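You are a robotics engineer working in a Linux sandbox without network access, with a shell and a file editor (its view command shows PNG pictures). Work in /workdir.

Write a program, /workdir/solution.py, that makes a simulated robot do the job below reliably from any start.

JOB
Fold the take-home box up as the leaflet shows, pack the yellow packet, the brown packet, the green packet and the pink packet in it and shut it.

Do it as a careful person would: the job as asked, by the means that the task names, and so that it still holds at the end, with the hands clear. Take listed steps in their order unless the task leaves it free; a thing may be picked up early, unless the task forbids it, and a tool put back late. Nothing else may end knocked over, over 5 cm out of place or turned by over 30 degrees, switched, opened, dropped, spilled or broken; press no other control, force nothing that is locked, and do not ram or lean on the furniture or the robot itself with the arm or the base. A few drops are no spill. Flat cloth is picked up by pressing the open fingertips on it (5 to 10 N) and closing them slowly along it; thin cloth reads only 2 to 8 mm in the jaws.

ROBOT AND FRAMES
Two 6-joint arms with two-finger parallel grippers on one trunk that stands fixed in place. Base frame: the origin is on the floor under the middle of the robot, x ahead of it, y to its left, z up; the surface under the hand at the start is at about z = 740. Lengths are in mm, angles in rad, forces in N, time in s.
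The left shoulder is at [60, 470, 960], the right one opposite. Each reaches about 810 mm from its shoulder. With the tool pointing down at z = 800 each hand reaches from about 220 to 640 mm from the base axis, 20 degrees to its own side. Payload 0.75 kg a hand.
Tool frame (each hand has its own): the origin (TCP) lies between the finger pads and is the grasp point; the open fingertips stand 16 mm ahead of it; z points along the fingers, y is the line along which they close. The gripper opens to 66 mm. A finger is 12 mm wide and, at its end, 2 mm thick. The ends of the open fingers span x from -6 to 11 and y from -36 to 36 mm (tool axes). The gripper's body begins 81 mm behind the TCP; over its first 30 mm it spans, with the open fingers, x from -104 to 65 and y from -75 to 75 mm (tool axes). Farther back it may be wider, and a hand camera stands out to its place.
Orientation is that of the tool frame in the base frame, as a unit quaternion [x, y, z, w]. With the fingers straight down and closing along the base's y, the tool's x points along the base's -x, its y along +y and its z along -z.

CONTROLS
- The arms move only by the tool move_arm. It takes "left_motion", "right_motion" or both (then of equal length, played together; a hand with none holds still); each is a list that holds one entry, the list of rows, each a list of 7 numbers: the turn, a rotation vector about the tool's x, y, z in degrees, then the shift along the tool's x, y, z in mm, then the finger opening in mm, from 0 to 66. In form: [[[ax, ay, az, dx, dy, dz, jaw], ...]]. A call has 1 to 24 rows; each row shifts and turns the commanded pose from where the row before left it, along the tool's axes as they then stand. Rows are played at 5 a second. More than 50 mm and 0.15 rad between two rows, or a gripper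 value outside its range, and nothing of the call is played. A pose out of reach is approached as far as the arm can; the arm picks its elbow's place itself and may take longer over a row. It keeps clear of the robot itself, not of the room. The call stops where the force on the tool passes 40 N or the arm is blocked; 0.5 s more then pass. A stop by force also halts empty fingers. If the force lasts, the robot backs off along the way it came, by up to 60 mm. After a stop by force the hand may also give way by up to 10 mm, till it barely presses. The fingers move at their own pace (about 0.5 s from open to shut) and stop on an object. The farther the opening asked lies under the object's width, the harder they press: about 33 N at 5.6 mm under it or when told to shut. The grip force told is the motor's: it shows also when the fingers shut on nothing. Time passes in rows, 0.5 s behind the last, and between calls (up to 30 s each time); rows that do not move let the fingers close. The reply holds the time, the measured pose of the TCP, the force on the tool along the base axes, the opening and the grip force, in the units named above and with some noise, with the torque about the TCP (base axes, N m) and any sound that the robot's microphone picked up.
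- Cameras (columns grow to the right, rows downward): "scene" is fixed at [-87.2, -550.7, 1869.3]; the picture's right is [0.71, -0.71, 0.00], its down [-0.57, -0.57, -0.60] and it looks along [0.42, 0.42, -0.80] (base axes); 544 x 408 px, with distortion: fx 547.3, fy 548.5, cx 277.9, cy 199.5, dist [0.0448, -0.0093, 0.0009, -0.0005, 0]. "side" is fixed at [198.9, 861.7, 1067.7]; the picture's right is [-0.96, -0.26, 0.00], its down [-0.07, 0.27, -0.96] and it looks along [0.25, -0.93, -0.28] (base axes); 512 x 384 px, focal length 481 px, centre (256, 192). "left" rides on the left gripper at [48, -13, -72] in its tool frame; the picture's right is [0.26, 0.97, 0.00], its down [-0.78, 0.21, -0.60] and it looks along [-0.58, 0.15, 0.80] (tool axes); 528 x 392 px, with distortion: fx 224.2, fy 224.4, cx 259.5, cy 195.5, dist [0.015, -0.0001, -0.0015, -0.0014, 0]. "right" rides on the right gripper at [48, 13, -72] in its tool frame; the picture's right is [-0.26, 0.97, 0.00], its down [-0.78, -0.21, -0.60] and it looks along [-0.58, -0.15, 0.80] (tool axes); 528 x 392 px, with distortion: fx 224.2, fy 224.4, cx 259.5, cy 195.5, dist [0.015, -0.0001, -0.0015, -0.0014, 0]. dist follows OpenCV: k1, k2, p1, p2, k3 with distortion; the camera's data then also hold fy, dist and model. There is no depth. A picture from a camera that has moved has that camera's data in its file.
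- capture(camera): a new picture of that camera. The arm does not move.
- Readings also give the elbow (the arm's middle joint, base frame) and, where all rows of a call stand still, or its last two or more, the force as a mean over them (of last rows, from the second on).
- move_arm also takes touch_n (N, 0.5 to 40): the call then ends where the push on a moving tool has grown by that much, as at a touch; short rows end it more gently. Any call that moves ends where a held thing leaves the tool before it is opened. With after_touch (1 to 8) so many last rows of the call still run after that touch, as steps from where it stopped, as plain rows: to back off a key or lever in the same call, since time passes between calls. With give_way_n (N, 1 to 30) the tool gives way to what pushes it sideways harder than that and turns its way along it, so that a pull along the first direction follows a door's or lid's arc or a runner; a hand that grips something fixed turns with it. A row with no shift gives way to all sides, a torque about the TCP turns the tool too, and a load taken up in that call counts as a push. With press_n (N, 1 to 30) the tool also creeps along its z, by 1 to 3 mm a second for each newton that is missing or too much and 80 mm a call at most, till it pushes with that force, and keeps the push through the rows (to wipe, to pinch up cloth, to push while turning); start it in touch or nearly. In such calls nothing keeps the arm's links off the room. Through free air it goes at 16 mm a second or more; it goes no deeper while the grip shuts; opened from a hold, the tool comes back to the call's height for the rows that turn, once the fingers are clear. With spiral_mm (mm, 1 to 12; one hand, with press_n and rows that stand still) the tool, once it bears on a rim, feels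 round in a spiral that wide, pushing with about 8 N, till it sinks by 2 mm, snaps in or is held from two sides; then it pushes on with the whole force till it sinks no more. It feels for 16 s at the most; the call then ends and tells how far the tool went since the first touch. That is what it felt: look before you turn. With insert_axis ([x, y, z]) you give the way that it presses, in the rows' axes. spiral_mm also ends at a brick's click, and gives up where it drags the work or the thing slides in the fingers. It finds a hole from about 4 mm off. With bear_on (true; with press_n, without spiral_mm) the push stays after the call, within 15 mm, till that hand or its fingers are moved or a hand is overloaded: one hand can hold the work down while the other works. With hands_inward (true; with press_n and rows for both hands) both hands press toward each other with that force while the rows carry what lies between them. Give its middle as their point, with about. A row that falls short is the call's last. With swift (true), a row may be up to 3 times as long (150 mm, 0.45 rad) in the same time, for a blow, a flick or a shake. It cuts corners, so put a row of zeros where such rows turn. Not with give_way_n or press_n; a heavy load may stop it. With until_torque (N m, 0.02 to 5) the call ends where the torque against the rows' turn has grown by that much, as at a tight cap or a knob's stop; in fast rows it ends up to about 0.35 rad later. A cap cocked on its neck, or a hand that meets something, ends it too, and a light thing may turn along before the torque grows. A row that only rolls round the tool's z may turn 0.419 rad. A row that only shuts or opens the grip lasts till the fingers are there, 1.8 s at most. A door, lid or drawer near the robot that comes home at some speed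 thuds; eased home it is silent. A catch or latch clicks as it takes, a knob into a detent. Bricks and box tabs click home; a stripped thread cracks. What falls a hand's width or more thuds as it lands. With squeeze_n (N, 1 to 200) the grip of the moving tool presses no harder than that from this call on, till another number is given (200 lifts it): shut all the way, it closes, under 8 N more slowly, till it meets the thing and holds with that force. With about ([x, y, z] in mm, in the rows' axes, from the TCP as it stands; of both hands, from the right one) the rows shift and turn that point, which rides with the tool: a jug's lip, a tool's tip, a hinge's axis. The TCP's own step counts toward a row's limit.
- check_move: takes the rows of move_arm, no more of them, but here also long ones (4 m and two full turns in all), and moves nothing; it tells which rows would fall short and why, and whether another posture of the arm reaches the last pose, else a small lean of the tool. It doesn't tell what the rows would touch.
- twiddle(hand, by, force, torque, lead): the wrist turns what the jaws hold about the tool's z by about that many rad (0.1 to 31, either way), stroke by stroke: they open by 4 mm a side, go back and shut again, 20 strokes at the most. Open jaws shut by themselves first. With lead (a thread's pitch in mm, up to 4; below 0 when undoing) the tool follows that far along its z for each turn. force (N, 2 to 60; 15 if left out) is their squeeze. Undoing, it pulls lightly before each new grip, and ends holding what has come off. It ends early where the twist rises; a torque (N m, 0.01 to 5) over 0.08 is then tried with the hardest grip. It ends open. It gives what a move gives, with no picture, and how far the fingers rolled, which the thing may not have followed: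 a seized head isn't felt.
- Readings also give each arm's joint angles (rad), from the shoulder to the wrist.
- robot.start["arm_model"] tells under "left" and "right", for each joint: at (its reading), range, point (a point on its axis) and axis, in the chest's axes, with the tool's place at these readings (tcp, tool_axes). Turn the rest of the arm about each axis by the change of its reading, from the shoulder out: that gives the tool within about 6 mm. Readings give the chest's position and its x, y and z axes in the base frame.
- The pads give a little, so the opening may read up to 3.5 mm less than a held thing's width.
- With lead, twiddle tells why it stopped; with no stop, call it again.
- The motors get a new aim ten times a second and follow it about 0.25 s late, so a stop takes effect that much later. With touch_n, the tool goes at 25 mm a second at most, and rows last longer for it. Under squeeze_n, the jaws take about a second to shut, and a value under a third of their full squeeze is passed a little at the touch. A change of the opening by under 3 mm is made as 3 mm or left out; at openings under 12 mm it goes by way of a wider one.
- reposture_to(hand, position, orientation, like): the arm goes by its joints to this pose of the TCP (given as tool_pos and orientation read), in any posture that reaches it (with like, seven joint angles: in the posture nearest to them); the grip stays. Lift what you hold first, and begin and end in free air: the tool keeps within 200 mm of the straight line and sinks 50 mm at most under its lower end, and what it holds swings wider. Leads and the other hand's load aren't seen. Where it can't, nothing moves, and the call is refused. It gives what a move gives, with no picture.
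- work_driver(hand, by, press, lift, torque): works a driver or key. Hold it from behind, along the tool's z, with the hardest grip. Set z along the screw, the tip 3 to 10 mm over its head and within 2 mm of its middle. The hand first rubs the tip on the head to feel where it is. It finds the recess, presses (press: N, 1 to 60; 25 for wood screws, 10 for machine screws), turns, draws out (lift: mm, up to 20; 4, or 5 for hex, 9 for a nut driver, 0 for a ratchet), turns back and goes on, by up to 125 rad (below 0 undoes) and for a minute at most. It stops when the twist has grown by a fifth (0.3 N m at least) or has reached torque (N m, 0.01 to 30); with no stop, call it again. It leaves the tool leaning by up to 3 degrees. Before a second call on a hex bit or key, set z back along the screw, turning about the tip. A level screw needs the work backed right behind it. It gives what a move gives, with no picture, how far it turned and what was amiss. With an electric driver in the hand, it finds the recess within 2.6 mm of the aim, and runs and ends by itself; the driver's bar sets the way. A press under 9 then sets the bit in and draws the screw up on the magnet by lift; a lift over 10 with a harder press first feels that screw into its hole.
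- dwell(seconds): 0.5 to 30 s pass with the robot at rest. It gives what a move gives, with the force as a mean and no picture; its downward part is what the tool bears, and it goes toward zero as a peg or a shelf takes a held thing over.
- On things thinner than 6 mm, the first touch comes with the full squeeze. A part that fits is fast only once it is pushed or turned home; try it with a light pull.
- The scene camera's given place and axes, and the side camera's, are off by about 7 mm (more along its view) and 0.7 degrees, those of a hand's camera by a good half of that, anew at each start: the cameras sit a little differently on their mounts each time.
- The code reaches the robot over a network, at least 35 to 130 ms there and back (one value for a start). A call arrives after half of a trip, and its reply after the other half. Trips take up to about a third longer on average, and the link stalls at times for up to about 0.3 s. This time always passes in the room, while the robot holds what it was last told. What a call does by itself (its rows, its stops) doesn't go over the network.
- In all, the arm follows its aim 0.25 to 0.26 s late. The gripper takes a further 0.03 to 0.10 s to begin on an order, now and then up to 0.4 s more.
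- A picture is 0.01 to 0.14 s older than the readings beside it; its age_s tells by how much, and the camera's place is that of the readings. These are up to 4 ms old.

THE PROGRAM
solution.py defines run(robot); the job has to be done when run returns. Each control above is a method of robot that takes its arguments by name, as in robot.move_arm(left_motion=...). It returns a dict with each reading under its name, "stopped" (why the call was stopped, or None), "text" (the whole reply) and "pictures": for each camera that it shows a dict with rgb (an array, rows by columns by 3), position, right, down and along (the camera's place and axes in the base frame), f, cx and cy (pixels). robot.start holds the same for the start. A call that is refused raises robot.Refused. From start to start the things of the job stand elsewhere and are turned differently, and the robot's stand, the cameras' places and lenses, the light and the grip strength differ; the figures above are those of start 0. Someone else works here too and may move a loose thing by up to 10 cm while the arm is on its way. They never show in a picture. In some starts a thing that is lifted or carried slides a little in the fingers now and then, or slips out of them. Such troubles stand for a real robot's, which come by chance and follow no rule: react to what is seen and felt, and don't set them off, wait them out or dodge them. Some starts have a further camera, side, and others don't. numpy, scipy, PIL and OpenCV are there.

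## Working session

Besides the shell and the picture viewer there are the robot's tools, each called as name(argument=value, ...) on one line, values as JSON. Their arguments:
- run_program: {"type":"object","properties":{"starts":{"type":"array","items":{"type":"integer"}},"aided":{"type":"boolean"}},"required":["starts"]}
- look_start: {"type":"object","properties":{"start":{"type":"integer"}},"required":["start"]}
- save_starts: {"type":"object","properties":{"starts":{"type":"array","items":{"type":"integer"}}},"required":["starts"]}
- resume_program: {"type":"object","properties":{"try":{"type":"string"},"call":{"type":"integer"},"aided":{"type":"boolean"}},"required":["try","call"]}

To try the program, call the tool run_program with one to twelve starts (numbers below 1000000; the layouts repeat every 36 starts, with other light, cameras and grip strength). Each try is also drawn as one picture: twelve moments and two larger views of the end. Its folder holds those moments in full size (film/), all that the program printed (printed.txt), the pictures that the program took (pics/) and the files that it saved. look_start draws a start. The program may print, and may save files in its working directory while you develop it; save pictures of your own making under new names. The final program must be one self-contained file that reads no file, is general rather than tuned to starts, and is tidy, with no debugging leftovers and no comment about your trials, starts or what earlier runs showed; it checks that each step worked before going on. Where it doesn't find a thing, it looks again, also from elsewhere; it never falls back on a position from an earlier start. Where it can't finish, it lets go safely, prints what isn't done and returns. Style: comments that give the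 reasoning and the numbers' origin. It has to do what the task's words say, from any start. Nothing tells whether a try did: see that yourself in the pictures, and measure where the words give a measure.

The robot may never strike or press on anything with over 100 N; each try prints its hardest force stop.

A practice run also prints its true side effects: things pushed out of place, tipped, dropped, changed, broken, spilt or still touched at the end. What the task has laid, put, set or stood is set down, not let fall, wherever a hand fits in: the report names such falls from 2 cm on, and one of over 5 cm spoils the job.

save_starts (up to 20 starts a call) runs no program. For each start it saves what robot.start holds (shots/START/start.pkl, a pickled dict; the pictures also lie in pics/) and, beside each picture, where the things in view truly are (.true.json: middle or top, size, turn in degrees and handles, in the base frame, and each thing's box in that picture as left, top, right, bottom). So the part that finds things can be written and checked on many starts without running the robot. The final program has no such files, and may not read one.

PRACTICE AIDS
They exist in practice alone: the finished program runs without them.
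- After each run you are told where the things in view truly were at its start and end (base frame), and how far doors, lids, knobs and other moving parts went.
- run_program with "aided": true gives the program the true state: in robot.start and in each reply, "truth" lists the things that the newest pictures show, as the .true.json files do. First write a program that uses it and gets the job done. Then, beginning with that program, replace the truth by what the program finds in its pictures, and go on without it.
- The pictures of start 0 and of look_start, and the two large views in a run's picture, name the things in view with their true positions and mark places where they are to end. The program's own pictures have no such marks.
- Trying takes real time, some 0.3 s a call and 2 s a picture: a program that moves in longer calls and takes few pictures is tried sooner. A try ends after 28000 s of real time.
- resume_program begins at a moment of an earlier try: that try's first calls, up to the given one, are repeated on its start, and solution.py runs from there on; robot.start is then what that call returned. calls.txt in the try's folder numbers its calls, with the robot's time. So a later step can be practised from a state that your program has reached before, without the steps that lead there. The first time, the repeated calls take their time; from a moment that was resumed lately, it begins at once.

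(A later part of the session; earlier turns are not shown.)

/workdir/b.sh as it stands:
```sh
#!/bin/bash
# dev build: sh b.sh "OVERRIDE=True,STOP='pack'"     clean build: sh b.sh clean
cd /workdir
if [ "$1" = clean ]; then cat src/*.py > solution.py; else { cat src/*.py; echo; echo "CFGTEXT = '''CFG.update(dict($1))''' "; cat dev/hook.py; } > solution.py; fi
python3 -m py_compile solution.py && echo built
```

```bash
cd /workdir && cat src/9a_table.py
```

```text
# --------------------------------------------------------------------------- getting ready

# Where the middle of the box's base is to lie. For the near side it is farther off, or the left
# hand would meet the robot's body. Both wrists reach all four ears only at the second place. For
# the lid the box is pulled to the right, so that the right hand can hold the lid down.
SIDE_PLACE, TRAY_PLACE, LID_PLACE = vec(402, 0, 0), vec(378, 0, 0), vec(388, -74, 0)
FETCH_BEYOND = 100.0                # at a greater y the blank is too far off for the right hand
HUB = vec(490, -230)                # open table between the packets, the leaflet and the box


class Bench(Rig):
    """The rig with what it knows of the table, and the handling of the packets."""

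    def __init__(self, robot):
        super().__init__(robot)
        self.table = self.leaflet = None
        self.packets = {}           # the poses of those that lie on the table
        self.packed = []            # the colours of those in the box
        self.carrying = None        # the colour of the one in the right hand,
        self.grasp = self.taken = None          # how it is held, and the aim at which it was taken

    def stand_by(self, *arms):
        """Take hands up and aside, from where their cameras still watch the work."""
        aims = {self.left: viewing(leaning(35, 100), 380, 190, 380),
                self.right: viewing(leaning(30, -95), 420, -190, 330)}
        for arm in arms:
            self.rise(arm, 110)
        away = {arm: aims[arm] for arm in arms if norm(ROOM.world(aims[arm].tip) - arm.aim.tip) > 15}
        if away:
            self.fly(away, ROOM)

    def watch(self, arm, lean, v, distance, name=None):
        """Look at the box, with one hand over a point of its middle line; and from other
        places too, as long as the named crease stays in doubt."""
        towards = 90 if arm is self.left else -90
        for less, farther, higher in ((0, 0, 0), (15, 25, 50), (0, -35, 25)):
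            aim = viewing(leaning(lean - less, towards), 0, v + farther * np.sign(towards), distance + higher)
            self.rise(arm, min(aim.tip[2], 75))
            self.fly({arm: aim})
            self.look()
            if name not in self.doubts:
                return

    def find_blank(self):
        """Search the table for the flat blank, from one place after another."""
        for y in (200, 50, 350, -80):
            self.fly({self.left: viewing(across(0, 0), 420, y, 400),
                      self.right: viewing(leaning(20, -90), 470, -300, 370)}, ROOM)
            views = self.capture('scene', 'left', 'right')
            for view in views[:2]:
                box = Box(430, y - 70, 0)
                search_place(box, view, 198, 48)
                self.cameras.places = [box.pose.copy()]
                if self.cameras.add(box, copy.copy(view), 2):
                    self.cameras.sightings.clear()
                    self.box = box
                    return views
        raise GiveUp("the flat box wasn't found")

    def calibrate(self, pairs, slack, views=()):
        """Sight the blank from pairs of aims (left, right), and solve for the calibration."""
        views = list(views)
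        for left, right in pairs:
            aims = {arm: aim for arm, aim in ((self.left, left), (self.right, right)) if aim}
            self.fly(aims, ROOM)
            views += self.capture(*(arm.name for arm in aims))
        views += self.capture('scene')
        fitted = [view.camera for view in views if self.cameras.add(self.box, view, slack)]
        for arm in (self.left, self.right):
            if fitted.count(arm.name) < 2:
                raise Trouble(f"the {arm.name} hand's camera didn't see the flat box well")
            if arm.name not in self.cameras.corners:
                self.cameras.find_fingertips([view for view in views if view.camera == arm.name])
        self.box.pose = self.cameras.solve()
        for view in views:
            self.cameras.locate(view)
        return views

    def survey(self):
        """Find the blank, calibrate on it, and find the table's edges, the leaflet and the packets."""
        views = self.find_blank()
        x, y = min(self.box.pose[0], 450), self.box.pose[1]
        views = self.calibrate(
            [(viewing(leaning(30, 100), x, y + 90, 310), viewing(across(0, 5), 430, min(y - 200, -150), 360)),
             (viewing(across(-15, 12), x, y + 140, 290), viewing(leaning(35, -100), x, y - 70, 310)),
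             (viewing(leaning(10, 70), x, y + 200, 300), viewing(across(18, 12), x, y - 80, 290))], 11, views)
        self.table = find_table(views, self.box)
        self.leaflet = find_leaflet(views, self.box)
        self.spot_packets(views)

    def spot_packets(self, views):
        """Note the packets that are seen anew, or clearly seen to have been moved."""
        for colour in COLOURS:
            if colour not in self.packed and colour != self.carrying:
                known = self.packets.get(colour)
                pose, share = find_packet(colour, views, known)
                if share > 0.4 if known is None else share > 0.6 and apart(pose, known) > 20:
                    self.packets[colour] = pose

    def look(self):
        super().look()
        self.spot_packets(self.views)

    def fitting(self, place, edge):
        """The place nearest to this one at which the near flap can be prised up: a fingertip that
        comes down just beyond the table's edge would catch on the table instead of the card."""
        xs = sorted(place[0] + np.arange(-4, 31, 2), key=lambda x: abs(x - place[0] - 0.1))
        return vec(next(x for x in xs if not -19 < self.table[0] - (x - edge) < 10), place[1], 0)

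    def obstacles(self, colour=None):
        others = [packet_surface(pose) for c, pose in self.packets.items() if c != colour]
        return np.vstack([leaflet_points(self.leaflet, range(0, 300, 15), 30), box_rims(self.box), *others])

    def travel(self, goal):
        """Take the right hand to an aim in the room, by way of the hub if things stand between."""
        arm, obstacles = self.right, self.obstacles(self.carrying)
        tall = obstacles[obstacles[:, 2] > min(arm.aim.tip[2], goal.tip[2]) - 18]

        def gap(aim):
            swept = np.linalg.norm((tall - aim.tip)[:, :2], axis=1).min() - 70 if self.carrying else 99
            return min(hand_gap(aim, obstacles), swept)

        def lead(path, **options):
            # A turning hand tilts the packet, whose low end has to keep its height all the same.
            dips = [max(aim.tip[2] - self.load(*aim[:2])[:, 2].min() - GRASP_HEIGHT - 1, 0) if self.carrying else 0 for aim in path]
            self.play({arm: [aim._replace(tip=aim.tip + UP * dip) for aim, dip in zip(path, dips)]}, **options)

        path = arm.swing(goal)
        if min(map(gap, path)) < min(15, gap(arm.aim) - 2, gap(goal) - 2):
            hub = vec(*HUB, max(arm.aim.tip[2], goal.tip[2]))
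            lead(arm.line(arm.aim, arm.aim._replace(tip=hub), 40), still=0)
            lead(arm.swing(goal._replace(tip=hub)), still=0)
            path = arm.line(arm.aim, goal, 40)
        lead(path, learn=True)

    def load(self, tip, axes, slip=NONE):
        """The carried packet's corners, after it has slid along, up and pitched in the fingers."""
        level = axes @ leaning(self.grasp.lean, 0).T
        return (PACKET @ turn(V, slip[2]).T + vec(slip[0] - self.grasp.offset, 0, slip[1] + PACKET_MIDDLE - GRASP_HEIGHT)) @ level.T + tip

    def seek_packet(self, colour):
        """Look for a packet all over the table."""
        self.packets.pop(colour, None)
        self.stand_by(self.left, self.right)
        for aim in (None, viewing(leaning(20, -90), 450, -300, 370), viewing(across(0, 15), 560, -150, 370),
                    viewing(leaning(30, -130), 540, -20, 340), viewing(across(0, 0), 330, -200, 370)):
            if aim:
                self.fly({self.right: aim}, ROOM)
            self.spot_packets(self.capture('right', 'left', 'scene'))
            if colour in self.packets:
                return
        raise GiveUp(f"the {colour} packet wasn't found")

    def pick(self, colour, choose):
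        """Pick a packet up. choose(pose) plans that: it gives the grasp and the aims for taking
        and for putting, or None. Returns the aim for putting, if there was such a plan."""
        arm = self.right
        # The packet is looked at from nearer and nearer, since it may be moved meanwhile.
        backs = [70, 0]
        for _ in range(7):
            plan = choose(self.packets[colour])
            if not plan:
                return None
            self.grasp, take, put = plan
            if not backs:
                break
            self.rise(arm, 63 if norm((take.tip - arm.aim.tip)[:2]) < 60 else 110)
            self.travel(take._replace(tip=take.tip + UP * 50 - take.axes[:, 2] * backs[0], jaw=OPEN))
            pose, share = find_packet(colour, self.capture('right'), self.packets[colour])
            off = apart(pose, self.packets[colour])
            if share < (0.2 if off < 15 else 0.4):
                self.seek_packet(colour)
                backs = [70, 0]
            else:
                self.packets[colour] = pose
                backs = backs[1:] if off < 15 else [70, 0]
        else:
            raise Trouble(f"the {colour} packet doesn't keep still")
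        self.travel(take._replace(tip=take.tip + UP * 30))
        self.play({arm: arm.line(arm.aim, take, 12)})
        # 5 N hold the 16 g packet safely and stay under what dents or cracks food.
        self.grip(arm, 0, still=5, squeeze_n=5)
        self.carrying, self.taken = colour, take._replace(jaw=0.0)
        self.check_grip()
        return put._replace(jaw=0.0)

    def bring(self, put):
        """Carry the packet to above an aim: over other packets and, once it stands, the tray."""
        height = 74 if self.box['front wall'] > 5 else 48
        self.rise(self.right, height)
        self.check_grip()
        self.travel(put._replace(tip=vec(*put.tip[:2], TABLE + height)))
        self.check_grip()

    def set_down(self, put):
        """Lower the packet, allowing for how far it has slid along between the fingers."""
        arm, colour = self.right, self.carrying
        view, = self.capture('right')
        slip, share = fit_outline(lambda x: self.load(*arm.pose(), x), NONE, vec(4, 3, 6),
                                  [Outline(view, packet_votes(view, colour))])
        self.slip = slip, share
        along = put.axes @ leaning(self.grasp.lean, 0)[0]
        lowest = put._replace(tip=put.tip + UP - along * slip[0] * (share[0] > 0.5))
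        self.play({arm: arm.line(arm.aim, lowest._replace(tip=lowest.tip + UP * 30), 20)}, learn=True)
        self.play({arm: arm.line(arm.aim, lowest, 8)})
        self.check_grip()
        self.let_go()
        self.packets[colour] = vec(*(put.tip - along * self.grasp.offset)[:2], heading(along))

    def check_grip(self):
        if self.right.width < 22:
            raise Trouble(f'the {self.carrying} packet is not in the hand')

    def let_go(self):
        """Open just enough to free the packet, as its neighbours may lie close, and lift the hand."""
        arm = self.right
        self.grip(arm, arm.width + 7, still=3, squeeze_n=200)
        self.carrying = None
        self.rise(arm, 80)

    def park(self, colours, shapes, needed):
        """Move one of these packets to a place outside the given shapes from which it can be
        packed; as long as needed(pose) says so, since someone else may move it first."""
        def choose(pose):
            obstacles = self.obstacles(colour)
            takes = ways_to_take(self.right, pose, obstacles) if colour not in colours or needed(pose) else []
            for place, (grasp, take) in itertools.product(places, takes):
                put = way_to_put(self.right, grasp, take, place, obstacles)
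                if put:
                    return grasp, take, put
            return None

        # On a tight table it may take another order, or another packet has to make room first.
        # Failing that, any one that can be moved is.
        orders = [colours[k:] + colours[:k] for k in range(len(colours))]
        orders += [[c, *colours] for c in self.packets if c not in colours] + [[c] for c in colours]
        for order in orders:
            colour = order[0]
            places = parking_places(shapes, [self.packets[c] for c in order],
                                    [pose for c, pose in self.packets.items() if c not in order],
                                    self.table, self.leaflet, self.right.pivot[0])
            if choose(self.packets[colour]):
                break
        else:
            raise Trouble(f'no way to move the {colours[0]} packet aside')
        self.stand_by(self.left)
        put = self.pick(colour, choose)
        if put:
            self.bring(put)
            self.set_down(put)

    def drag(self, goal):
        """Slide the blank under the shut fingertips, which grip card (0.55) better than it grips
        the table (0.45). It takes two hands, far apart, to turn it."""
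        force, leans = 15.0, {self.left: leaning(28, 105), self.right: leaning(35, -115)}
        self.stand_by(self.right)
        self.watch(self.left, 30, 60, 240)
        start, obstacles = self.box.pose, self.obstacles()

        def stroke(arm, spots, end):
            for v in spots:
                first, last = (Aim(Place(*pose).world(V * v), leans[arm], 0) for pose in (start, end))
                if (descent_gap(first, obstacles) > 6 and first.tip[0] > self.table[0] + 20
                        and can_reach(arm, first) and can_reach(arm, last)):
                    return v, last.tip
            return None

        end = goal + UP * 0.15 * (goal - start)     # the fingertips creep, by about that much of a turn
        strokes = {self.left: stroke(self.left, (230, 190, 150), end),
                   self.right: stroke(self.right, (-108, -60, -20), end)}
        if start[1] > FETCH_BEYOND or not all(strokes.values()):
            end = halfway(start, goal)      # pulled from ahead of its middle, it trails truly
            strokes = {self.left: stroke(self.left, (-40, 0, 40, 80), end)}
        if not all(strokes.values()):
            raise GiveUp('the box lies out of reach')
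        for arm, (v, _) in strokes.items():
            self.hold(arm, 0, v, self.box.axes.T @ leans[arm], force)
            arm.holding = False
        self.box.pose = end.copy()
        for part in range(3):       # the later parts make up for what the soft arms lag
            ways = {arm: (tip - arm.pose()[0]) * [1, 1, 0] for arm, (_, tip) in strokes.items()}
            longest = max(map(norm, ways.values()))
            if longest < 4:
                break
            steps = np.linspace(0, 1, int(longest / 8) + 2)
            self.play({arm: [arm.aim._replace(tip=arm.aim.tip + way * t,
                                              push=arm.aim.push + 0.3 * force * unit(way) * (part == 0))
                             for t in steps] for arm, way in ways.items()}, still=2)
        self.play({arm: self.raised(arm, 75) for arm in strokes}, still=0)
        self.stand_by(self.right)
        self.watch(self.left, 30, 60, 240)

    def fine_calibration(self):
        """Sight the blank once more from close by, with the wrists turned as in the work."""
        x, y = self.box.pose[:2]
        self.cameras.places.append(self.box.pose.copy())
        self.rise(self.right, 110)
        self.calibrate([(viewing(across(-12, 15), x, y + 230, 210), viewing(leaning(35, -90), x, y - 20, 200)),
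                        (viewing(leaning(5, 45), x, y + 170, 220), viewing(across(12, 10), x, y - 70, 200)),
                        (viewing(leaning(30, 90), x, y + 80, 200), viewing(leaning(5, -40), x, y - 140, 230))], 2)
```

```bash
cd /workdir && sh b.sh "MAX=8"
```

```text
built
```

run_program(starts=[1,7,14,15,17,20,21,22], aided=true)

```text
start 1: the program ran to its end; ended at 728 s after 454 calls; force stops 0; side effects: none; picture: runs/068_start1/film.png
truly, at the start (base frame, mm): take-home box middle [487.0, 174.0, 742.0], turned 22.0 degrees; packet middle [403.0, -132.0, 752.0], turned 56.0 degrees; take-home box inside top [487.0, 176.0, 743.0], turned 22.0 degrees; packet middle [477.0, -256.0, 752.0], turned 7.0 degrees; packet middle [603.0, -50.0, 752.0], turned -9.0 degrees; packet middle [642.0, -233.0, 752.0], turned -43.0 degrees; take-home box left side middle [382.0, 132.0, 742.0], turned to -0.0 degrees (shut 90.0, open 0.0); take-home box left back ear middle [343.0, 233.0, 742.0], turned to 0.0 degrees (shut 90.0, open 0.0); take-home box back wall middle [447.0, 275.0, 742.0], turned to -0.1 degrees (shut 90.0, open 0.0); take-home box left front ear middle [423.0, 30.0, 742.0], turned to -0.0 degrees (shut 90.0, open 0.0); take-home box left lid wing middle [312.0, 335.0, 741.0], turned to 0.0 degrees (shut 90.0, open 0.0); take-home box front wall middle [527.0, 73.0, 742.0], turned to -0.0 degrees (shut 90.0, open 0.0); take-home box lid middle [409.0, 371.0, 741.0], turned to 0.1 degrees (shut 90.0, open 0.0); take-home box wall top middle [536.0, 50.0, 742.0], turned to 0.0 degrees (shut 90.0, open 0.0); take-home box right side middle [592.0, 216.0, 742.0], turned to -0.0 degrees (shut 90.0, open 0.0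); take-home box right back ear middle [552.0, 316.0, 742.0], turned to 0.0 degrees (shut 90.0, open 0.0)
truly, at the end (base frame, mm): take-home box middle [380.0, -82.0, 741.0], turned -1.0 degrees; packet middle [586.0, -298.0, 752.0], turned 180.0 degrees; take-home box inside top [380.0, -81.0, 743.0], turned -1.0 degrees; packet middle [477.0, -256.0, 752.0], turned 7.0 degrees; packet middle [578.0, -135.0, 752.0], turned 41.0 degrees; packet middle [642.0, -233.0, 752.0], turned -43.0 degrees; take-home box wall top middle [378.0, -166.0, 785.0], turned to 80.8 degrees (shut 90.0, open 0.0); take-home box inner wall middle [379.0, -162.0, 764.0], turned to 98.1 degrees (shut 90.0, open 0.0); take-home box front wall middle [378.0, -169.0, 763.0], turned to 89.4 degrees (shut 90.0, open 0.0); take-home box lid flap middle [383.0, 149.0, 902.0], turned to 56.4 degrees (shut 90.0, open 0.0); take-home box right front ear middle [443.0, -167.0, 763.0], turned to 89.6 degrees (shut 90.0, open 0.0); take-home box left front ear middle [314.0, -165.0, 763.0], turned to 89.6 degrees (shut 90.0, open 0.0); take-home box right side middle [471.0, -84.0, 763.0], turned to 90.1 degrees (shut 90.0, open 0.0); take-home box left side middle [288.0, -81.0, 763.0], turned to 90.0 degrees (shut 90.0, open 0.0); take-home box right back ear middle [448.0, 1.0, 763.0], turned to 85.8 degrees (shut 90.0, open 0.0); take-home box left back ear middle [314.0, 3.0, 763.0], turned to 86.0 degrees (shut 90.0, open 0.0)
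truly, parts that move: take-home box left side turns from 90 (shut) to 0 (open) degrees: -0 at the start, -0.7 to 157.5 on the way, 90 at the end; take-home box left back ear turns from 90 (shut) to 0 (open) degrees: 0 at the start, -68.1 to 151 on the way, 86 at the end; take-home box back wall turns from 90 (shut) to 0 (open) degrees: -0.1 at the start, -0.9 to 90.6 on the way, 40.2 at the end; take-home box left front ear turns from 90 (shut) to 0 (open) degrees: -0 at the start, -68.1 to 149.6 on the way, 89.6 at the end; take-home box left lid wing turns from 90 (shut) to 0 (open) degrees: 0 at the start, -2.4 to 158.1 on the way, 88.4 at the end; take-home box front wall turns from 90 (shut) to 0 (open) degrees: -0 at the start, -0.1 to 90.6 on the way, 89.4 at the end; take-home box lid turns from 90 (shut) to 0 (open) degrees: 0.1 at the start, -0.9 to 17.8 on the way, 5 at the end; take-home box wall top turns from 90 (shut) to 0 (open) degrees: 0 at the start, 0 to 97.9 on the way, 80.8 at the end
Traceback (most recent call last):
  File "solution.py", line 2456, in run
    _run(s)
    ~~~~^^^
  File "solution.py", line 2279, in run
    job.work()
    ~~~~~~~~^^
  File "solution.py", line 2268, in work
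    action()
    ~~~~~~^^
  File "solution.py", line 2088, in count_packed
    seen = self.in_tray([c for c in COLOURS if c not in self.packets or self.inside(self.packets[c])])
  File "solution.py", line 2079, in in_tray
    pose, share = find_packet(colour, views, self.box.pose, self.box)
                  ~~~~~~~~~~~^^^^^^^^^^^^^^^^^^^^^^^^^^^^^^^^^^^^^^^^
  File "solution.py", line 2431, in find_packet
    pickle.dump(dict(views=[vrec(v) for v in views], a=a, kw=kw, got=r, truth=t), open(f'pk_{SPY.n:03d}_{colour}.pkl', 'wb'))
    ~~~~~~~~~~~^^^^^^^^^^^^^^^^^^^^^^^^^^^^^^^^^^^^^^^^^^^^^^^^^^^^^^^^^^^^^^^^^^^^^^^^^^^^^^^^^^^^^^^^^^^^^^^^^^^^^^^^^^^^^^
_pickle.PicklingError: Can't pickle <class '<run_path>.Box'>: import of module '<run_path>' failed

calls 454 t728 steps 29 last: look into the tray | T[380 -82 -1] ns=90 nfe=90 nbe=86 fs=90 ffe=90 fbe=86 fw=89 wt=81 iw=98 bw=40 l=5 nwg=88 fwg=91 fl=56

start 7: the program ran to its end; ended at 732 s after 442 calls; force stops 0; side effects: none; picture: runs/068_start7/film.png
truly, at the start (base frame, mm): take-home box middle [417.0, 167.0, 742.0], turned -12.0 degrees; packet middle [335.0, -136.0, 752.0], turned -76.0 degrees; take-home box inside top [418.0, 169.0, 743.0], turned -12.0 degrees; packet middle [462.0, -149.0, 752.0], turned 65.0 degrees; packet middle [558.0, -37.0, 752.0], turned 87.0 degrees; packet middle [603.0, -203.0, 752.0], turned 3.0 degrees; take-home box left front ear middle [284.0, 83.0, 742.0], turned to -0.0 degrees (shut 90.0, open 0.0); take-home box left side middle [307.0, 191.0, 742.0], turned to -0.0 degrees (shut 90.0, open 0.0); take-home box front wall middle [395.0, 61.0, 742.0], turned to -0.0 degrees (shut 90.0, open 0.0); take-home box inner wall middle [385.0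, 13.0, 742.0], turned to 0.0 degrees (shut 90.0, open 0.0); take-home box wall top middle [390.0, 37.0, 742.0], turned to 0.0 degrees (shut 90.0, open 0.0); take-home box left back ear middle [329.0, 296.0, 742.0], turned to 0.0 degrees (shut 90.0, open 0.0); take-home box right front ear middle [505.0, 36.0, 742.0], turned to -0.0 degrees (shut 90.0, open 0.0); take-home box back wall middle [440.0, 273.0, 742.0], turned to -0.1 degrees (shut 90.0, open 0.0); take-home box right side middle [528.0, 144.0, 742.0], turned to -0.0 degrees (shut 90.0, open 0.0); take-home box left lid wing middle [360.0, 398.0, 741.0], turned to 0.0 degrees (shut 90.0, open 0.0)
truly, at the end (base frame, mm): take-home box middle [392.0, -77.0, 741.0], turned 0.0 degrees; packet middle [342.0, -224.0, 752.0], turned -15.0 degrees; take-home box inside top [392.0, -75.0, 743.0], turned 0.0 degrees; packet middle [634.0, -131.0, 752.0], turned -166.0 degrees; packet middle [489.0, -230.0, 752.0], turned 165.0 degrees; packet middle [603.0, -203.0, 752.0], turned 3.0 degrees; take-home box wall top middle [393.0, -161.0, 785.0], turned to 83.1 degrees (shut 90.0, open 0.0); take-home box inner wall middle [393.0, -157.0, 764.0], turned to 95.9 degrees (shut 90.0, open 0.0); take-home box front wall middle [393.0, -164.0, 763.0], turned to 89.4 degrees (shut 90.0, open 0.0); take-home box lid flap middle [391.0, 154.0, 901.0], turned to 56.1 degrees (shut 90.0, open 0.0); take-home box left front ear middle [329.0, -161.0, 763.0], turned to 89.5 degrees (shut 90.0, open 0.0); take-home box right front ear middle [457.0, -160.0, 763.0], turned to 89.5 degrees (shut 90.0, open 0.0); take-home box left side middle [301.0, -78.0, 763.0], turned to 90.0 degrees (shut 90.0, open 0.0); take-home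 box right side middle [484.0, -76.0, 763.0], turned to 90.0 degrees (shut 90.0, open 0.0); take-home box left back ear middle [325.0, 8.0, 763.0], turned to 85.7 degrees (shut 90.0, open 0.0); take-home box right back ear middle [459.0, 8.0, 763.0], turned to 85.7 degrees (shut 90.0, open 0.0)
truly, parts that move: take-home box left front ear turns from 90 (shut) to 0 (open) degrees: -0 at the start, -72 to 150.1 on the way, 89.5 at the end; take-home box left side turns from 90 (shut) to 0 (open) degrees: -0 at the start, -0 to 158.7 on the way, 90 at the end; take-home box front wall turns from 90 (shut) to 0 (open) degrees: -0 at the start, -0.1 to 90.5 on the way, 89.4 at the end; take-home box inner wall turns from 90 (shut) to 0 (open) degrees: 0 at the start, 0 to 109.9 on the way, 95.9 at the end; take-home box wall top turns from 90 (shut) to 0 (open) degrees: 0 at the start, 0 to 97.8 on the way, 83.1 at the end; take-home box left back ear turns from 90 (shut) to 0 (open) degrees: 0 at the start, -71.9 to 150.3 on the way, 85.7 at the end; take-home box right front ear turns from 90 (shut) to 0 (open) degrees: -0 at the start, -78.2 to 149.3 on the way, 89.5 at the end; take-home box back wall turns from 90 (shut) to 0 (open) degrees: -0.1 at the start, -0.9 to 90.6 on the way, 39.8 at the end
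Traceback (most recent call last):
  File "solution.py", line 2456, in run
    _run(s)
    ~~~~^^^
  File "solution.py", line 2279, in run
    job.work()
    ~~~~~~~~^^
  File "solution.py", line 2268, in work
    action()
    ~~~~~~^^
  File "solution.py", line 2088, in count_packed
    seen = self.in_tray([c for c in COLOURS if c not in self.packets or self.inside(self.packets[c])])
  File "solution.py", line 2079, in in_tray
    pose, share = find_packet(colour, views, self.box.pose, self.box)
                  ~~~~~~~~~~~^^^^^^^^^^^^^^^^^^^^^^^^^^^^^^^^^^^^^^^^
  File "solution.py", line 2431, in find_packet
    pickle.dump(dict(views=[vrec(v) for v in views], a=a, kw=kw, got=r, truth=t), open(f'pk_{SPY.n:03d}_{colour}.pkl', 'wb'))
    ~~~~~~~~~~~^^^^^^^^^^^^^^^^^^^^^^^^^^^^^^^^^^^^^^^^^^^^^^^^^^^^^^^^^^^^^^^^^^^^^^^^^^^^^^^^^^^^^^^^^^^^^^^^^^^^^^^^^^^^^^
_pickle.PicklingError: Can't pickle <class '<run_path>.Box'>: import of module '<run_path>' failed

calls 442 t731 steps 29 last: look into the tray | T[392 -77 0] ns=90 nfe=90 nbe=86 fs=90 ffe=90 fbe=86 fw=89 wt=83 iw=96 bw=40 l=5 nwg=90 fwg=92 fl=56

start 14: the program ran to its end; ended at 774 s after 481 calls; force stops 0; side effects: none; picture: runs/068_start14/film.png
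truly, at the start (base frame, mm): take-home box middle [355.0, 68.0, 741.0], turned -26.0 degrees; packet middle [273.0, -223.0, 752.0], turned -85.0 degrees; take-home box inside top [356.0, 70.0, 743.0], turned -26.0 degrees; packet middle [368.0, -226.0, 752.0], turned -82.0 degrees; packet middle [598.0, -240.0, 752.0], turned 81.0 degrees; packet middle [483.0, -278.0, 752.0], turned 0.0 degrees; take-home box front wall middle [308.0, -30.0, 741.0], turned to -0.0 degrees (shut 90.0, open 0.0); take-home box wall top middle [298.0, -52.0, 741.0], turned to -0.0 degrees (shut 90.0, open 0.0); take-home box right side middle [457.0, 19.0, 741.0], turned to 0.0 degrees (shut 90.0, open 0.0); take-home box inner wall middle [287.0, -74.0, 741.0], turned to 0.0 degrees (shut 90.0, open 0.0); take-home box right front ear middle [409.0, -80.0, 741.0], turned to -0.0 degrees (shut 90.0, open 0.0); take-home box left side middle [253.0, 117.0, 741.0], turned to 0.0 degrees (shut 90.0, open 0.0); take-home box left front ear middle [205.0, 17.0, 741.0], turned to -0.0 degrees (shut 90.0, open 0.0); take-home box back wall middle [402.0, 166.0, 741.0], turned to -0.0 degrees (shut 90.0, open 0.0); take-home box right back ear middle [503.0, 117.0, 741.0], turned to 0.0 degrees (shut 90.0, open 0.0); take-home box left back ear middle [299.0, 214.0, 741.0], turned to 0.0 degrees (shut 90.0, open 0.0)
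truly, at the end (base frame, mm): take-home box middle [378.0, -80.0, 741.0], turned -1.0 degrees; packet middle [232.0, -239.0, 752.0], turned -90.0 degrees; take-home box inside top [378.0, -78.0, 743.0], turned -1.0 degrees; packet middle [337.0, -253.0, 755.0], turned -44.0 degrees; packet middle [598.0, -240.0, 752.0], turned 81.0 degrees; packet middle [483.0, -278.0, 752.0], turned 0.0 degrees; take-home box wall top middle [377.0, -164.0, 785.0], turned to 87.0 degrees (shut 90.0, open 0.0); take-home box inner wall middle [377.0, -160.0, 764.0], turned to 92.1 degrees (shut 90.0, open 0.0); take-home box front wall middle [377.0, -167.0, 763.0], turned to 89.3 degrees (shut 90.0, open 0.0); take-home box lid flap middle [382.0, 158.0, 897.0], turned to 53.1 degrees (shut 90.0, open 0.0); take-home box left front ear middle [313.0, -162.0, 763.0], turned to 89.5 degrees (shut 90.0, open 0.0); take-home box right front ear middle [442.0, -164.0, 763.0], turned to 89.5 degrees (shut 90.0, open 0.0); take-home box left side middle [287.0, -79.0, 763.0], turned to 90.0 degrees (shut 90.0, open 0.0); take-home box right side middle [470.0, -81.0, 763.0], turned to 89.9 degrees (shut 90.0, open 0.0); take-home box left back ear middle [313.0, 6.0, 763.0], turned to 85.7 degrees (shut 90.0, open 0.0); take-home box right back ear middle [447.0, 4.0, 763.0], turned to 85.6 degrees (shut 90.0, open 0.0)
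truly, parts that move: take-home box front wall turns from 90 (shut) to 0 (open) degrees: -0 at the start, -0.1 to 90.4 on the way, 89.3 at the end; take-home box wall top turns from 90 (shut) to 0 (open) degrees: -0 at the start, -0 to 97.9 on the way, 87 at the end; take-home box right side turns from 90 (shut) to 0 (open) degrees: 0 at the start, 0 to 160.9 on the way, 89.9 at the end; take-home box inner wall turns from 90 (shut) to 0 (open) degrees: 0 at the start, 0 to 108.9 on the way, 92.1 at the end; take-home box right front ear turns from 90 (shut) to 0 (open) degrees: -0 at the start, -78.9 to 149.3 on the way, 89.5 at the end; take-home box left side turns from 90 (shut) to 0 (open) degrees: 0 at the start, 0 to 158.3 on the way, 90 at the end; take-home box left front ear turns from 90 (shut) to 0 (open) degrees: -0 at the start, -70.6 to 149.9 on the way, 89.5 at the end; take-home box back wall turns from 90 (shut) to 0 (open) degrees: -0 at the start, -1.1 to 90.6 on the way, 39.7 at the end
Trouble when trying to move the brown packet aside: stopped in row 3 (right hand): the held thing left the tool; the commanded pose is now the measured one
Trouble when trying to move the brown packet aside: stopped in row 2 (right hand): the held thing left the tool; the commanded pose is now the measured one
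Traceback (most recent call last):
  File "solution.py", line 2456, in run
    _run(s)
    ~~~~^^^
  File "solution.py", line 2279, in run
    job.work()
    ~~~~~~~~^^
  File "solution.py", line 2268, in work
    action()
    ~~~~~~^^
  File "solution.py", line 2088, in count_packed
    seen = self.in_tray([c for c in COLOURS if c not in self.packets or self.inside(self.packets[c])])
  File "solution.py", line 2079, in in_tray
    pose, share = find_packet(colour, views, self.box.pose, self.box)
                  ~~~~~~~~~~~^^^^^^^^^^^^^^^^^^^^^^^^^^^^^^^^^^^^^^^^
  File "solution.py", line 2431, in find_packet
    pickle.dump(dict(views=[vrec(v) for v in views], a=a, kw=kw, got=r, truth=t), open(f'pk_{SPY.n:03d}_{colour}.pkl', 'wb'))
    ~~~~~~~~~~~^^^^^^^^^^^^^^^^^^^^^^^^^^^^^^^^^^^^^^^^^^^^^^^^^^^^^^^^^^^^^^^^^^^^^^^^^^^^^^^^^^^^^^^^^^^^^^^^^^^^^^^^^^^^^^
_pickle.PicklingError: Can't pickle <class '<run_path>.Box'>: import of module '<run_path>' failed

calls 481 t774 steps 30 last: look into the tray | T[378 -80 -1] ns=90 nfe=90 nbe=86 fs=90 ffe=90 fbe=86 fw=89 wt=87 iw=92 bw=40 l=3 nwg=90 fwg=95 fl=53

start 15: the program ran to its end; ended at 795 s after 510 calls; force stops 2, the hardest at 40 N; side effects: none; picture: runs/068_start15/film.png
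truly, at the start (base frame, mm): take-home box middle [430.0, 148.0, 741.0], turned 25.0 degrees; packet middle [326.0, -170.0, 752.0], turned -70.0 degrees; take-home box inside top [429.0, 150.0, 743.0], turned 25.0 degrees; packet middle [419.0, -155.0, 752.0], turned -78.0 degrees; packet middle [560.0, -88.0, 752.0], turned -9.0 degrees; packet middle [572.0, -168.0, 752.0], turned -10.0 degrees; take-home box left side middle [327.0, 101.0, 741.0], turned to 0.0 degrees (shut 90.0, open 0.0); take-home box left back ear middle [282.0, 199.0, 741.0], turned to 0.0 degrees (shut 90.0, open 0.0); take-home box left front ear middle [374.0, 1.0, 741.0], turned to -0.0 degrees (shut 90.0, open 0.0); take-home box back wall middle [384.0, 247.0, 741.0], turned to -0.0 degrees (shut 90.0, open 0.0); take-home box front wall middle [475.0, 50.0, 741.0], turned to -0.0 degrees (shut 90.0, open 0.0); take-home box wall top middle [486.0, 28.0, 741.0], turned to -0.0 degrees (shut 90.0, open 0.0); take-home box inner wall middle [496.0, 5.0, 741.0], turned to 0.0 degrees (shut 90.0, open 0.0); take-home box left lid wing middle [246.0, 299.0, 741.0], turned to 0.0 degrees (shut 90.0, open 0.0); take-home box right side middle [532.0, 196.0, 741.0], turned to 0.0 degrees (shut 90.0, open 0.0); take-home box lid middle [341.0, 340.0, 741.0], turned to 0.0 degrees (shut 90.0, open 0.0)
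truly, at the end (base frame, mm): take-home box middle [390.0, -77.0, 741.0], turned 1.0 degrees; packet middle [340.0, -233.0, 752.0], turned -16.0 degrees; take-home box inside top [390.0, -75.0, 743.0], turned 1.0 degrees; packet middle [486.0, -219.0, 752.0], turned -15.0 degrees; packet middle [643.0, -231.0, 752.0], turned 15.0 degrees; packet middle [595.0, -164.0, 752.0], turned 15.0 degrees; take-home box wall top middle [391.0, -160.0, 785.0], turned to 83.3 degrees (shut 90.0, open 0.0); take-home box inner wall middle [391.0, -156.0, 764.0], turned to 95.7 degrees (shut 90.0, open 0.0); take-home box front wall middle [391.0, -163.0, 763.0], turned to 89.4 degrees (shut 90.0, open 0.0); take-home box lid flap middle [387.0, 153.0, 903.0], turned to 56.7 degrees (shut 90.0, open 0.0); take-home box left front ear middle [327.0, -161.0, 763.0], turned to 89.5 degrees (shut 90.0, open 0.0); take-home box right front ear middle [455.0, -159.0, 763.0], turned to 89.5 degrees (shut 90.0, open 0.0); take-home box left side middle [298.0, -78.0, 763.0], turned to 90.1 degrees (shut 90.0, open 0.0); take-home box right side middle [481.0, -75.0, 763.0], turned to 90.1 degrees (shut 90.0, open 0.0); take-home box left back ear middle [322.0, 8.0, 763.0], turned to 85.8 degrees (shut 90.0, open 0.0); take-home box right back ear middle [456.0, 9.0, 763.0], turned to 85.8 degrees (shut 90.0, open 0.0)
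truly, parts that move: take-home box left side turns from 90 (shut) to 0 (open) degrees: 0 at the start, 0 to 157.7 on the way, 90.1 at the end; take-home box left back ear turns from 90 (shut) to 0 (open) degrees: 0 at the start, -68.7 to 149.5 on the way, 85.8 at the end; take-home box left front ear turns from 90 (shut) to 0 (open) degrees: -0 at the start, -68.7 to 149.6 on the way, 89.5 at the end; take-home box back wall turns from 90 (shut) to 0 (open) degrees: -0 at the start, -0.9 to 90.6 on the way, 40 at the end; take-home box front wall turns from 90 (shut) to 0 (open) degrees: -0 at the start, -0.1 to 90.4 on the way, 89.4 at the end; take-home box wall top turns from 90 (shut) to 0 (open) degrees: -0 at the start, -0 to 92.7 on the way, 83.3 at the end; take-home box inner wall turns from 90 (shut) to 0 (open) degrees: 0 at the start, 0 to 110.5 on the way, 95.7 at the end; take-home box left lid wing turns from 90 (shut) to 0 (open) degrees: 0 at the start, 0 to 157.7 on the way, 89.6 at the end
Trouble when trying to slide the blank into reach: stopped in row 7 (left hand): the force on the tool passed its limit at 40 N (the readings are from after the stop); the commanded pose is now the measured one
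Trouble when trying to slide the blank into reach: stopped in row 10 (left hand): the force on the tool passed its limit at 40 N (the readings are from after the stop); the commanded pose is now the measured one
Traceback (most recent call last):
  File "solution.py", line 2456, in run
    _run(s)
    ~~~~^^^
  File "solution.py", line 2279, in run
    job.work()
    ~~~~~~~~^^
  File "solution.py", line 2268, in work
    action()
    ~~~~~~^^
  File "solution.py", line 2088, in count_packed
    seen = self.in_tray([c for c in COLOURS if c not in self.packets or self.inside(self.packets[c])])
  File "solution.py", line 2079, in in_tray
    pose, share = find_packet(colour, views, self.box.pose, self.box)
                  ~~~~~~~~~~~^^^^^^^^^^^^^^^^^^^^^^^^^^^^^^^^^^^^^^^^
  File "solution.py", line 2431, in find_packet
    pickle.dump(dict(views=[vrec(v) for v in views], a=a, kw=kw, got=r, truth=t), open(f'pk_{SPY.n:03d}_{colour}.pkl', 'wb'))
    ~~~~~~~~~~~^^^^^^^^^^^^^^^^^^^^^^^^^^^^^^^^^^^^^^^^^^^^^^^^^^^^^^^^^^^^^^^^^^^^^^^^^^^^^^^^^^^^^^^^^^^^^^^^^^^^^^^^^^^^^^
_pickle.PicklingError: Can't pickle <class '<run_path>.Box'>: import of module '<run_path>' failed

calls 510 t794 steps 33 last: look into the tray | T[390 -77 1] ns=90 nfe=90 nbe=86 fs=90 ffe=90 fbe=86 fw=89 wt=83 iw=96 bw=40 l=6 nwg=90 fwg=92 fl=57

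start 17: the program ran to its end; ended at 664 s after 427 calls; force stops 0; side effects: none; picture: runs/068_start17/film.png
truly, at the start (base frame, mm): take-home box middle [421.0, 106.0, 741.0], turned -12.0 degrees; packet middle [312.0, -153.0, 752.0], turned 104.0 degrees; take-home box inside top [422.0, 108.0, 743.0], turned -12.0 degrees; packet middle [559.0, -153.0, 752.0], turned -91.0 degrees; packet middle [493.0, -135.0, 752.0], turned -89.0 degrees; packet middle [646.0, -153.0, 752.0], turned 106.0 degrees; take-home box left side middle [311.0, 131.0, 741.0], turned to 0.0 degrees (shut 90.0, open 0.0); take-home box left back ear middle [334.0, 236.0, 741.0], turned to 0.0 degrees (shut 90.0, open 0.0); take-home box left front ear middle [287.0, 23.0, 741.0], turned to -0.0 degrees (shut 90.0, open 0.0); take-home box back wall middle [444.0, 212.0, 741.0], turned to -0.0 degrees (shut 90.0, open 0.0); take-home box front wall middle [398.0, 1.0, 741.0], turned to -0.0 degrees (shut 90.0, open 0.0); take-home box wall top middle [393.0, -24.0, 741.0], turned to -0.0 degrees (shut 90.0, open 0.0); take-home box inner wall middle [388.0, -48.0, 741.0], turned to 0.0 degrees (shut 90.0, open 0.0); take-home box left lid wing middle [366.0, 338.0, 741.0], turned to 0.0 degrees (shut 90.0, open 0.0); take-home box right side middle [532.0, 82.0, 741.0], turned to 0.0 degrees (shut 90.0, open 0.0); take-home box lid middle [466.0, 313.0, 741.0], turned to 0.0 degrees (shut 90.0, open 0.0)
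truly, at the end (base frame, mm): take-home box middle [392.0, -77.0, 741.0], turned 0.0 degrees; packet middle [340.0, -225.0, 752.0], turned 166.0 degrees; take-home box inside top [392.0, -75.0, 743.0], turned 0.0 degrees; packet middle [559.0, -153.0, 752.0], turned -91.0 degrees; packet middle [483.0, -230.0, 752.0], turned -18.0 degrees; packet middle [646.0, -153.0, 752.0], turned 106.0 degrees; take-home box wall top middle [392.0, -160.0, 785.0], turned to 81.6 degrees (shut 90.0, open 0.0); take-home box inner wall middle [392.0, -156.0, 764.0], turned to 97.3 degrees (shut 90.0, open 0.0); take-home box front wall middle [392.0, -164.0, 763.0], turned to 89.4 degrees (shut 90.0, open 0.0); take-home box left front ear middle [328.0, -160.0, 763.0], turned to 89.6 degrees (shut 90.0, open 0.0); take-home box lid flap middle [392.0, 153.0, 902.0], turned to 55.1 degrees (shut 90.0, open 0.0); take-home box right front ear middle [457.0, -160.0, 763.0], turned to 89.5 degrees (shut 90.0, open 0.0); take-home box left side middle [301.0, -77.0, 763.0], turned to 90.0 degrees (shut 90.0, open 0.0); take-home box right side middle [484.0, -77.0, 763.0], turned to 89.8 degrees (shut 90.0, open 0.0); take-home box left back ear middle [325.0, 8.0, 763.0], turned to 85.4 degrees (shut 90.0, open 0.0); take-home box right back ear middle [459.0, 9.0, 763.0], turned to 84.6 degrees (shut 90.0, open 0.0)
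truly, parts that move: take-home box left side turns from 90 (shut) to 0 (open) degrees: 0 at the start, 0 to 158.5 on the way, 90 at the end; take-home box left back ear turns from 90 (shut) to 0 (open) degrees: 0 at the start, -71.1 to 150.3 on the way, 85.4 at the end; take-home box left front ear turns from 90 (shut) to 0 (open) degrees: -0 at the start, -71.2 to 149.6 on the way, 89.6 at the end; take-home box back wall turns from 90 (shut) to 0 (open) degrees: -0 at the start, -1.2 to 77.8 on the way, 33.3 at the end; take-home box front wall turns from 90 (shut) to 0 (open) degrees: -0 at the start, -0.1 to 90.6 on the way, 89.4 at the end; take-home box wall top turns from 90 (shut) to 0 (open) degrees: -0 at the start, -0 to 97.8 on the way, 81.6 at the end; take-home box inner wall turns from 90 (shut) to 0 (open) degrees: 0 at the start, 0 to 109.5 on the way, 97.3 at the end; take-home box left lid wing turns from 90 (shut) to 0 (open) degrees: 0 at the start, 0 to 157.2 on the way, 88.4 at the end
Traceback (most recent call last):
  File "solution.py", line 2456, in run
    _run(s)
    ~~~~^^^
  File "solution.py", line 2279, in run
    job.work()
    ~~~~~~~~^^
  File "solution.py", line 2268, in work
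    action()
    ~~~~~~^^
  File "solution.py", line 2088, in count_packed
    seen = self.in_tray([c for c in COLOURS if c not in self.packets or self.inside(self.packets[c])])
  File "solution.py", line 2079, in in_tray
    pose, share = find_packet(colour, views, self.box.pose, self.box)
                  ~~~~~~~~~~~^^^^^^^^^^^^^^^^^^^^^^^^^^^^^^^^^^^^^^^^
  File "solution.py", line 2431, in find_packet
    pickle.dump(dict(views=[vrec(v) for v in views], a=a, kw=kw, got=r, truth=t), open(f'pk_{SPY.n:03d}_{colour}.pkl', 'wb'))
    ~~~~~~~~~~~^^^^^^^^^^^^^^^^^^^^^^^^^^^^^^^^^^^^^^^^^^^^^^^^^^^^^^^^^^^^^^^^^^^^^^^^^^^^^^^^^^^^^^^^^^^^^^^^^^^^^^^^^^^^^^
_pickle.PicklingError: Can't pickle <class '<run_path>.Box'>: import of module '<run_path>' failed

calls 427 t664 steps 28 last: look into the tray | T[392 -77 0] ns=90 nfe=90 nbe=85 fs=90 ffe=90 fbe=85 fw=89 wt=82 iw=97 bw=33 l=14 nwg=88 fwg=94 fl=55

start 20: the program ran to its end; ended at 656 s after 410 calls; force stops 0; side effects: none; picture: runs/068_start20/film.png
truly, at the start (base frame, mm): take-home box middle [392.0, 44.0, 741.0], turned 4.0 degrees; packet middle [287.0, -279.0, 752.0], turned 111.0 degrees; take-home box inside top [392.0, 46.0, 743.0], turned 4.0 degrees; packet middle [634.0, -286.0, 752.0], turned 125.0 degrees; packet middle [405.0, -251.0, 752.0], turned 139.0 degrees; packet middle [524.0, -243.0, 752.0], turned -102.0 degrees; take-home box left side middle [279.0, 36.0, 741.0], turned to 0.0 degrees (shut 90.0, open 0.0); take-home box back wall middle [385.0, 152.0, 741.0], turned to -0.0 degrees (shut 90.0, open 0.0); take-home box left back ear middle [272.0, 144.0, 741.0], turned to 0.0 degrees (shut 90.0, open 0.0); take-home box inner wall middle [403.0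, -113.0, 741.0], turned to 0.0 degrees (shut 90.0, open 0.0); take-home box front wall middle [400.0, -64.0, 741.0], turned to -0.0 degrees (shut 90.0, open 0.0); take-home box left front ear middle [287.0, -74.0, 741.0], turned to -0.0 degrees (shut 90.0, open 0.0); take-home box right side middle [505.0, 52.0, 741.0], turned to 0.0 degrees (shut 90.0, open 0.0); take-home box wall top middle [401.0, -89.0, 741.0], turned to -0.0 degrees (shut 90.0, open 0.0); take-home box right back ear middle [498.0, 159.0, 741.0], turned to 0.0 degrees (shut 90.0, open 0.0); take-home box lid middle [378.0, 255.0, 741.0], turned to 0.0 degrees (shut 90.0, open 0.0)
truly, at the end (base frame, mm): take-home box middle [393.0, -74.0, 741.0], turned -1.0 degrees; packet middle [287.0, -279.0, 752.0], turned 111.0 degrees; take-home box inside top [393.0, -73.0, 743.0], turned -1.0 degrees; packet middle [634.0, -286.0, 752.0], turned 125.0 degrees; packet middle [403.0, -252.0, 752.0], turned 138.0 degrees; packet middle [524.0, -243.0, 752.0], turned -102.0 degrees; take-home box wall top middle [392.0, -158.0, 785.0], turned to 81.2 degrees (shut 90.0, open 0.0); take-home box inner wall middle [392.0, -154.0, 764.0], turned to 97.7 degrees (shut 90.0, open 0.0); take-home box front wall middle [392.0, -161.0, 763.0], turned to 89.4 degrees (shut 90.0, open 0.0); take-home box lid flap middle [395.0, 154.0, 904.0], turned to 54.4 degrees (shut 90.0, open 0.0); take-home box right front ear middle [457.0, -158.0, 763.0], turned to 89.6 degrees (shut 90.0, open 0.0); take-home box left front ear middle [328.0, -157.0, 763.0], turned to 89.6 degrees (shut 90.0, open 0.0); take-home box left side middle [302.0, -74.0, 763.0], turned to 90.6 degrees (shut 90.0, open 0.0); take-home box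 right side middle [485.0, -75.0, 763.0], turned to 90.1 degrees (shut 90.0, open 0.0); take-home box right back ear middle [461.0, 10.0, 763.0], turned to 85.8 degrees (shut 90.0, open 0.0); take-home box left back ear middle [327.0, 11.0, 763.0], turned to 86.4 degrees (shut 90.0, open 0.0)
truly, parts that move: take-home box left side turns from 90 (shut) to 0 (open) degrees: 0 at the start, 0 to 158.7 on the way, 90.6 at the end; take-home box back wall turns from 90 (shut) to 0 (open) degrees: -0 at the start, -0.7 to 90.6 on the way, 40.2 at the end; take-home box left back ear turns from 90 (shut) to 0 (open) degrees: 0 at the start, -71.8 to 150.9 on the way, 86.4 at the end; take-home box inner wall turns from 90 (shut) to 0 (open) degrees: 0 at the start, 0 to 110.3 on the way, 97.7 at the end; take-home box front wall turns from 90 (shut) to 0 (open) degrees: -0 at the start, -0.1 to 90.4 on the way, 89.4 at the end; take-home box left front ear turns from 90 (shut) to 0 (open) degrees: -0 at the start, -71.9 to 149.9 on the way, 89.6 at the end; take-home box right side turns from 90 (shut) to 0 (open) degrees: 0 at the start, 0 to 160.8 on the way, 90.1 at the end; take-home box wall top turns from 90 (shut) to 0 (open) degrees: -0 at the start, -0 to 90.3 on the way, 81.2 at the end
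Traceback (most recent call last):
  File "solution.py", line 2456, in run
    _run(s)
    ~~~~^^^
  File "solution.py", line 2279, in run
    job.work()
    ~~~~~~~~^^
  File "solution.py", line 2268, in work
    action()
    ~~~~~~^^
  File "solution.py", line 2088, in count_packed
    seen = self.in_tray([c for c in COLOURS if c not in self.packets or self.inside(self.packets[c])])
  File "solution.py", line 2079, in in_tray
    pose, share = find_packet(colour, views, self.box.pose, self.box)
                  ~~~~~~~~~~~^^^^^^^^^^^^^^^^^^^^^^^^^^^^^^^^^^^^^^^^
  File "solution.py", line 2431, in find_packet
    pickle.dump(dict(views=[vrec(v) for v in views], a=a, kw=kw, got=r, truth=t), open(f'pk_{SPY.n:03d}_{colour}.pkl', 'wb'))
    ~~~~~~~~~~~^^^^^^^^^^^^^^^^^^^^^^^^^^^^^^^^^^^^^^^^^^^^^^^^^^^^^^^^^^^^^^^^^^^^^^^^^^^^^^^^^^^^^^^^^^^^^^^^^^^^^^^^^^^^^^
_pickle.PicklingError: Can't pickle <class '<run_path>.Box'>: import of module '<run_path>' failed

calls 410 t656 steps 28 last: look into the tray | T[393 -74 -0] ns=91 nfe=90 nbe=86 fs=90 ffe=90 fbe=86 fw=89 wt=81 iw=98 bw=40 l=6 nwg=91 fwg=95 fl=54

start 21: the program ran to its end; ended at 742 s after 457 calls; force stops 2, the hardest at 40 N; side effects: none; picture: runs/068_start21/film.png
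truly, at the start (base frame, mm): take-home box middle [380.0, 170.0, 742.0], turned 8.0 degrees; packet middle [290.0, -170.0, 752.0], turned -111.0 degrees; take-home box inside top [380.0, 172.0, 743.0], turned 8.0 degrees; packet middle [380.0, -223.0, 752.0], turned -76.0 degrees; packet middle [475.0, -117.0, 752.0], turned -93.0 degrees; packet middle [584.0, -160.0, 752.0], turned 111.0 degrees; take-home box left side middle [268.0, 154.0, 742.0], turned to -0.0 degrees (shut 90.0, open 0.0); take-home box left front ear middle [285.0, 45.0, 742.0], turned to -0.0 degrees (shut 90.0, open 0.0); take-home box front wall middle [396.0, 63.0, 742.0], turned to -0.0 degrees (shut 90.0, open 0.0); take-home box wall top middle [400.0, 39.0, 742.0], turned to 0.0 degrees (shut 90.0, open 0.0); take-home box inner wall middle [403.0, 15.0, 742.0], turned to 0.0 degrees (shut 90.0, open 0.0); take-home box left back ear middle [253.0, 260.0, 742.0], turned to 0.0 degrees (shut 90.0, open 0.0); take-home box back wall middle [364.0, 278.0, 742.0], turned to -0.1 degrees (shut 90.0, open 0.0); take-home box right side middle [492.0, 187.0, 742.0], turned to -0.0 degrees (shut 90.0, open 0.0); take-home box right front ear middle [508.0, 78.0, 742.0], turned to -0.0 degrees (shut 90.0, open 0.0); take-home box right back ear middle [476.0, 293.0, 742.0], turned to 0.0 degrees (shut 90.0, open 0.0)
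truly, at the end (base frame, mm): take-home box middle [381.0, -82.0, 741.0], turned 0.0 degrees; packet middle [265.0, -231.0, 752.0], turned -76.0 degrees; take-home box inside top [381.0, -80.0, 743.0], turned 0.0 degrees; packet middle [381.0, -236.0, 752.0], turned -1.0 degrees; packet middle [500.0, -230.0, 752.0], turned -121.0 degrees; packet middle [584.0, -160.0, 752.0], turned 111.0 degrees; take-home box wall top middle [381.0, -165.0, 785.0], turned to 84.1 degrees (shut 90.0, open 0.0); take-home box inner wall middle [381.0, -161.0, 764.0], turned to 94.9 degrees (shut 90.0, open 0.0); take-home box front wall middle [381.0, -169.0, 763.0], turned to 89.3 degrees (shut 90.0, open 0.0); take-home box lid flap middle [380.0, 146.0, 904.0], turned to 56.1 degrees (shut 90.0, open 0.0); take-home box right front ear middle [446.0, -165.0, 763.0], turned to 89.5 degrees (shut 90.0, open 0.0); take-home box left front ear middle [317.0, -165.0, 763.0], turned to 89.5 degrees (shut 90.0, open 0.0); take-home box right side middle [473.0, -81.0, 763.0], turned to 89.9 degrees (shut 90.0, open 0.0); take-home box left side middle [289.0, -82.0, 763.0], turned to 89.8 degrees (shut 90.0, open 0.0); take-home box right back ear middle [448.0, 4.0, 763.0], turned to 85.6 degrees (shut 90.0, open 0.0); take-home box left back ear middle [313.0, 3.0, 763.0], turned to 86.1 degrees (shut 90.0, open 0.0)
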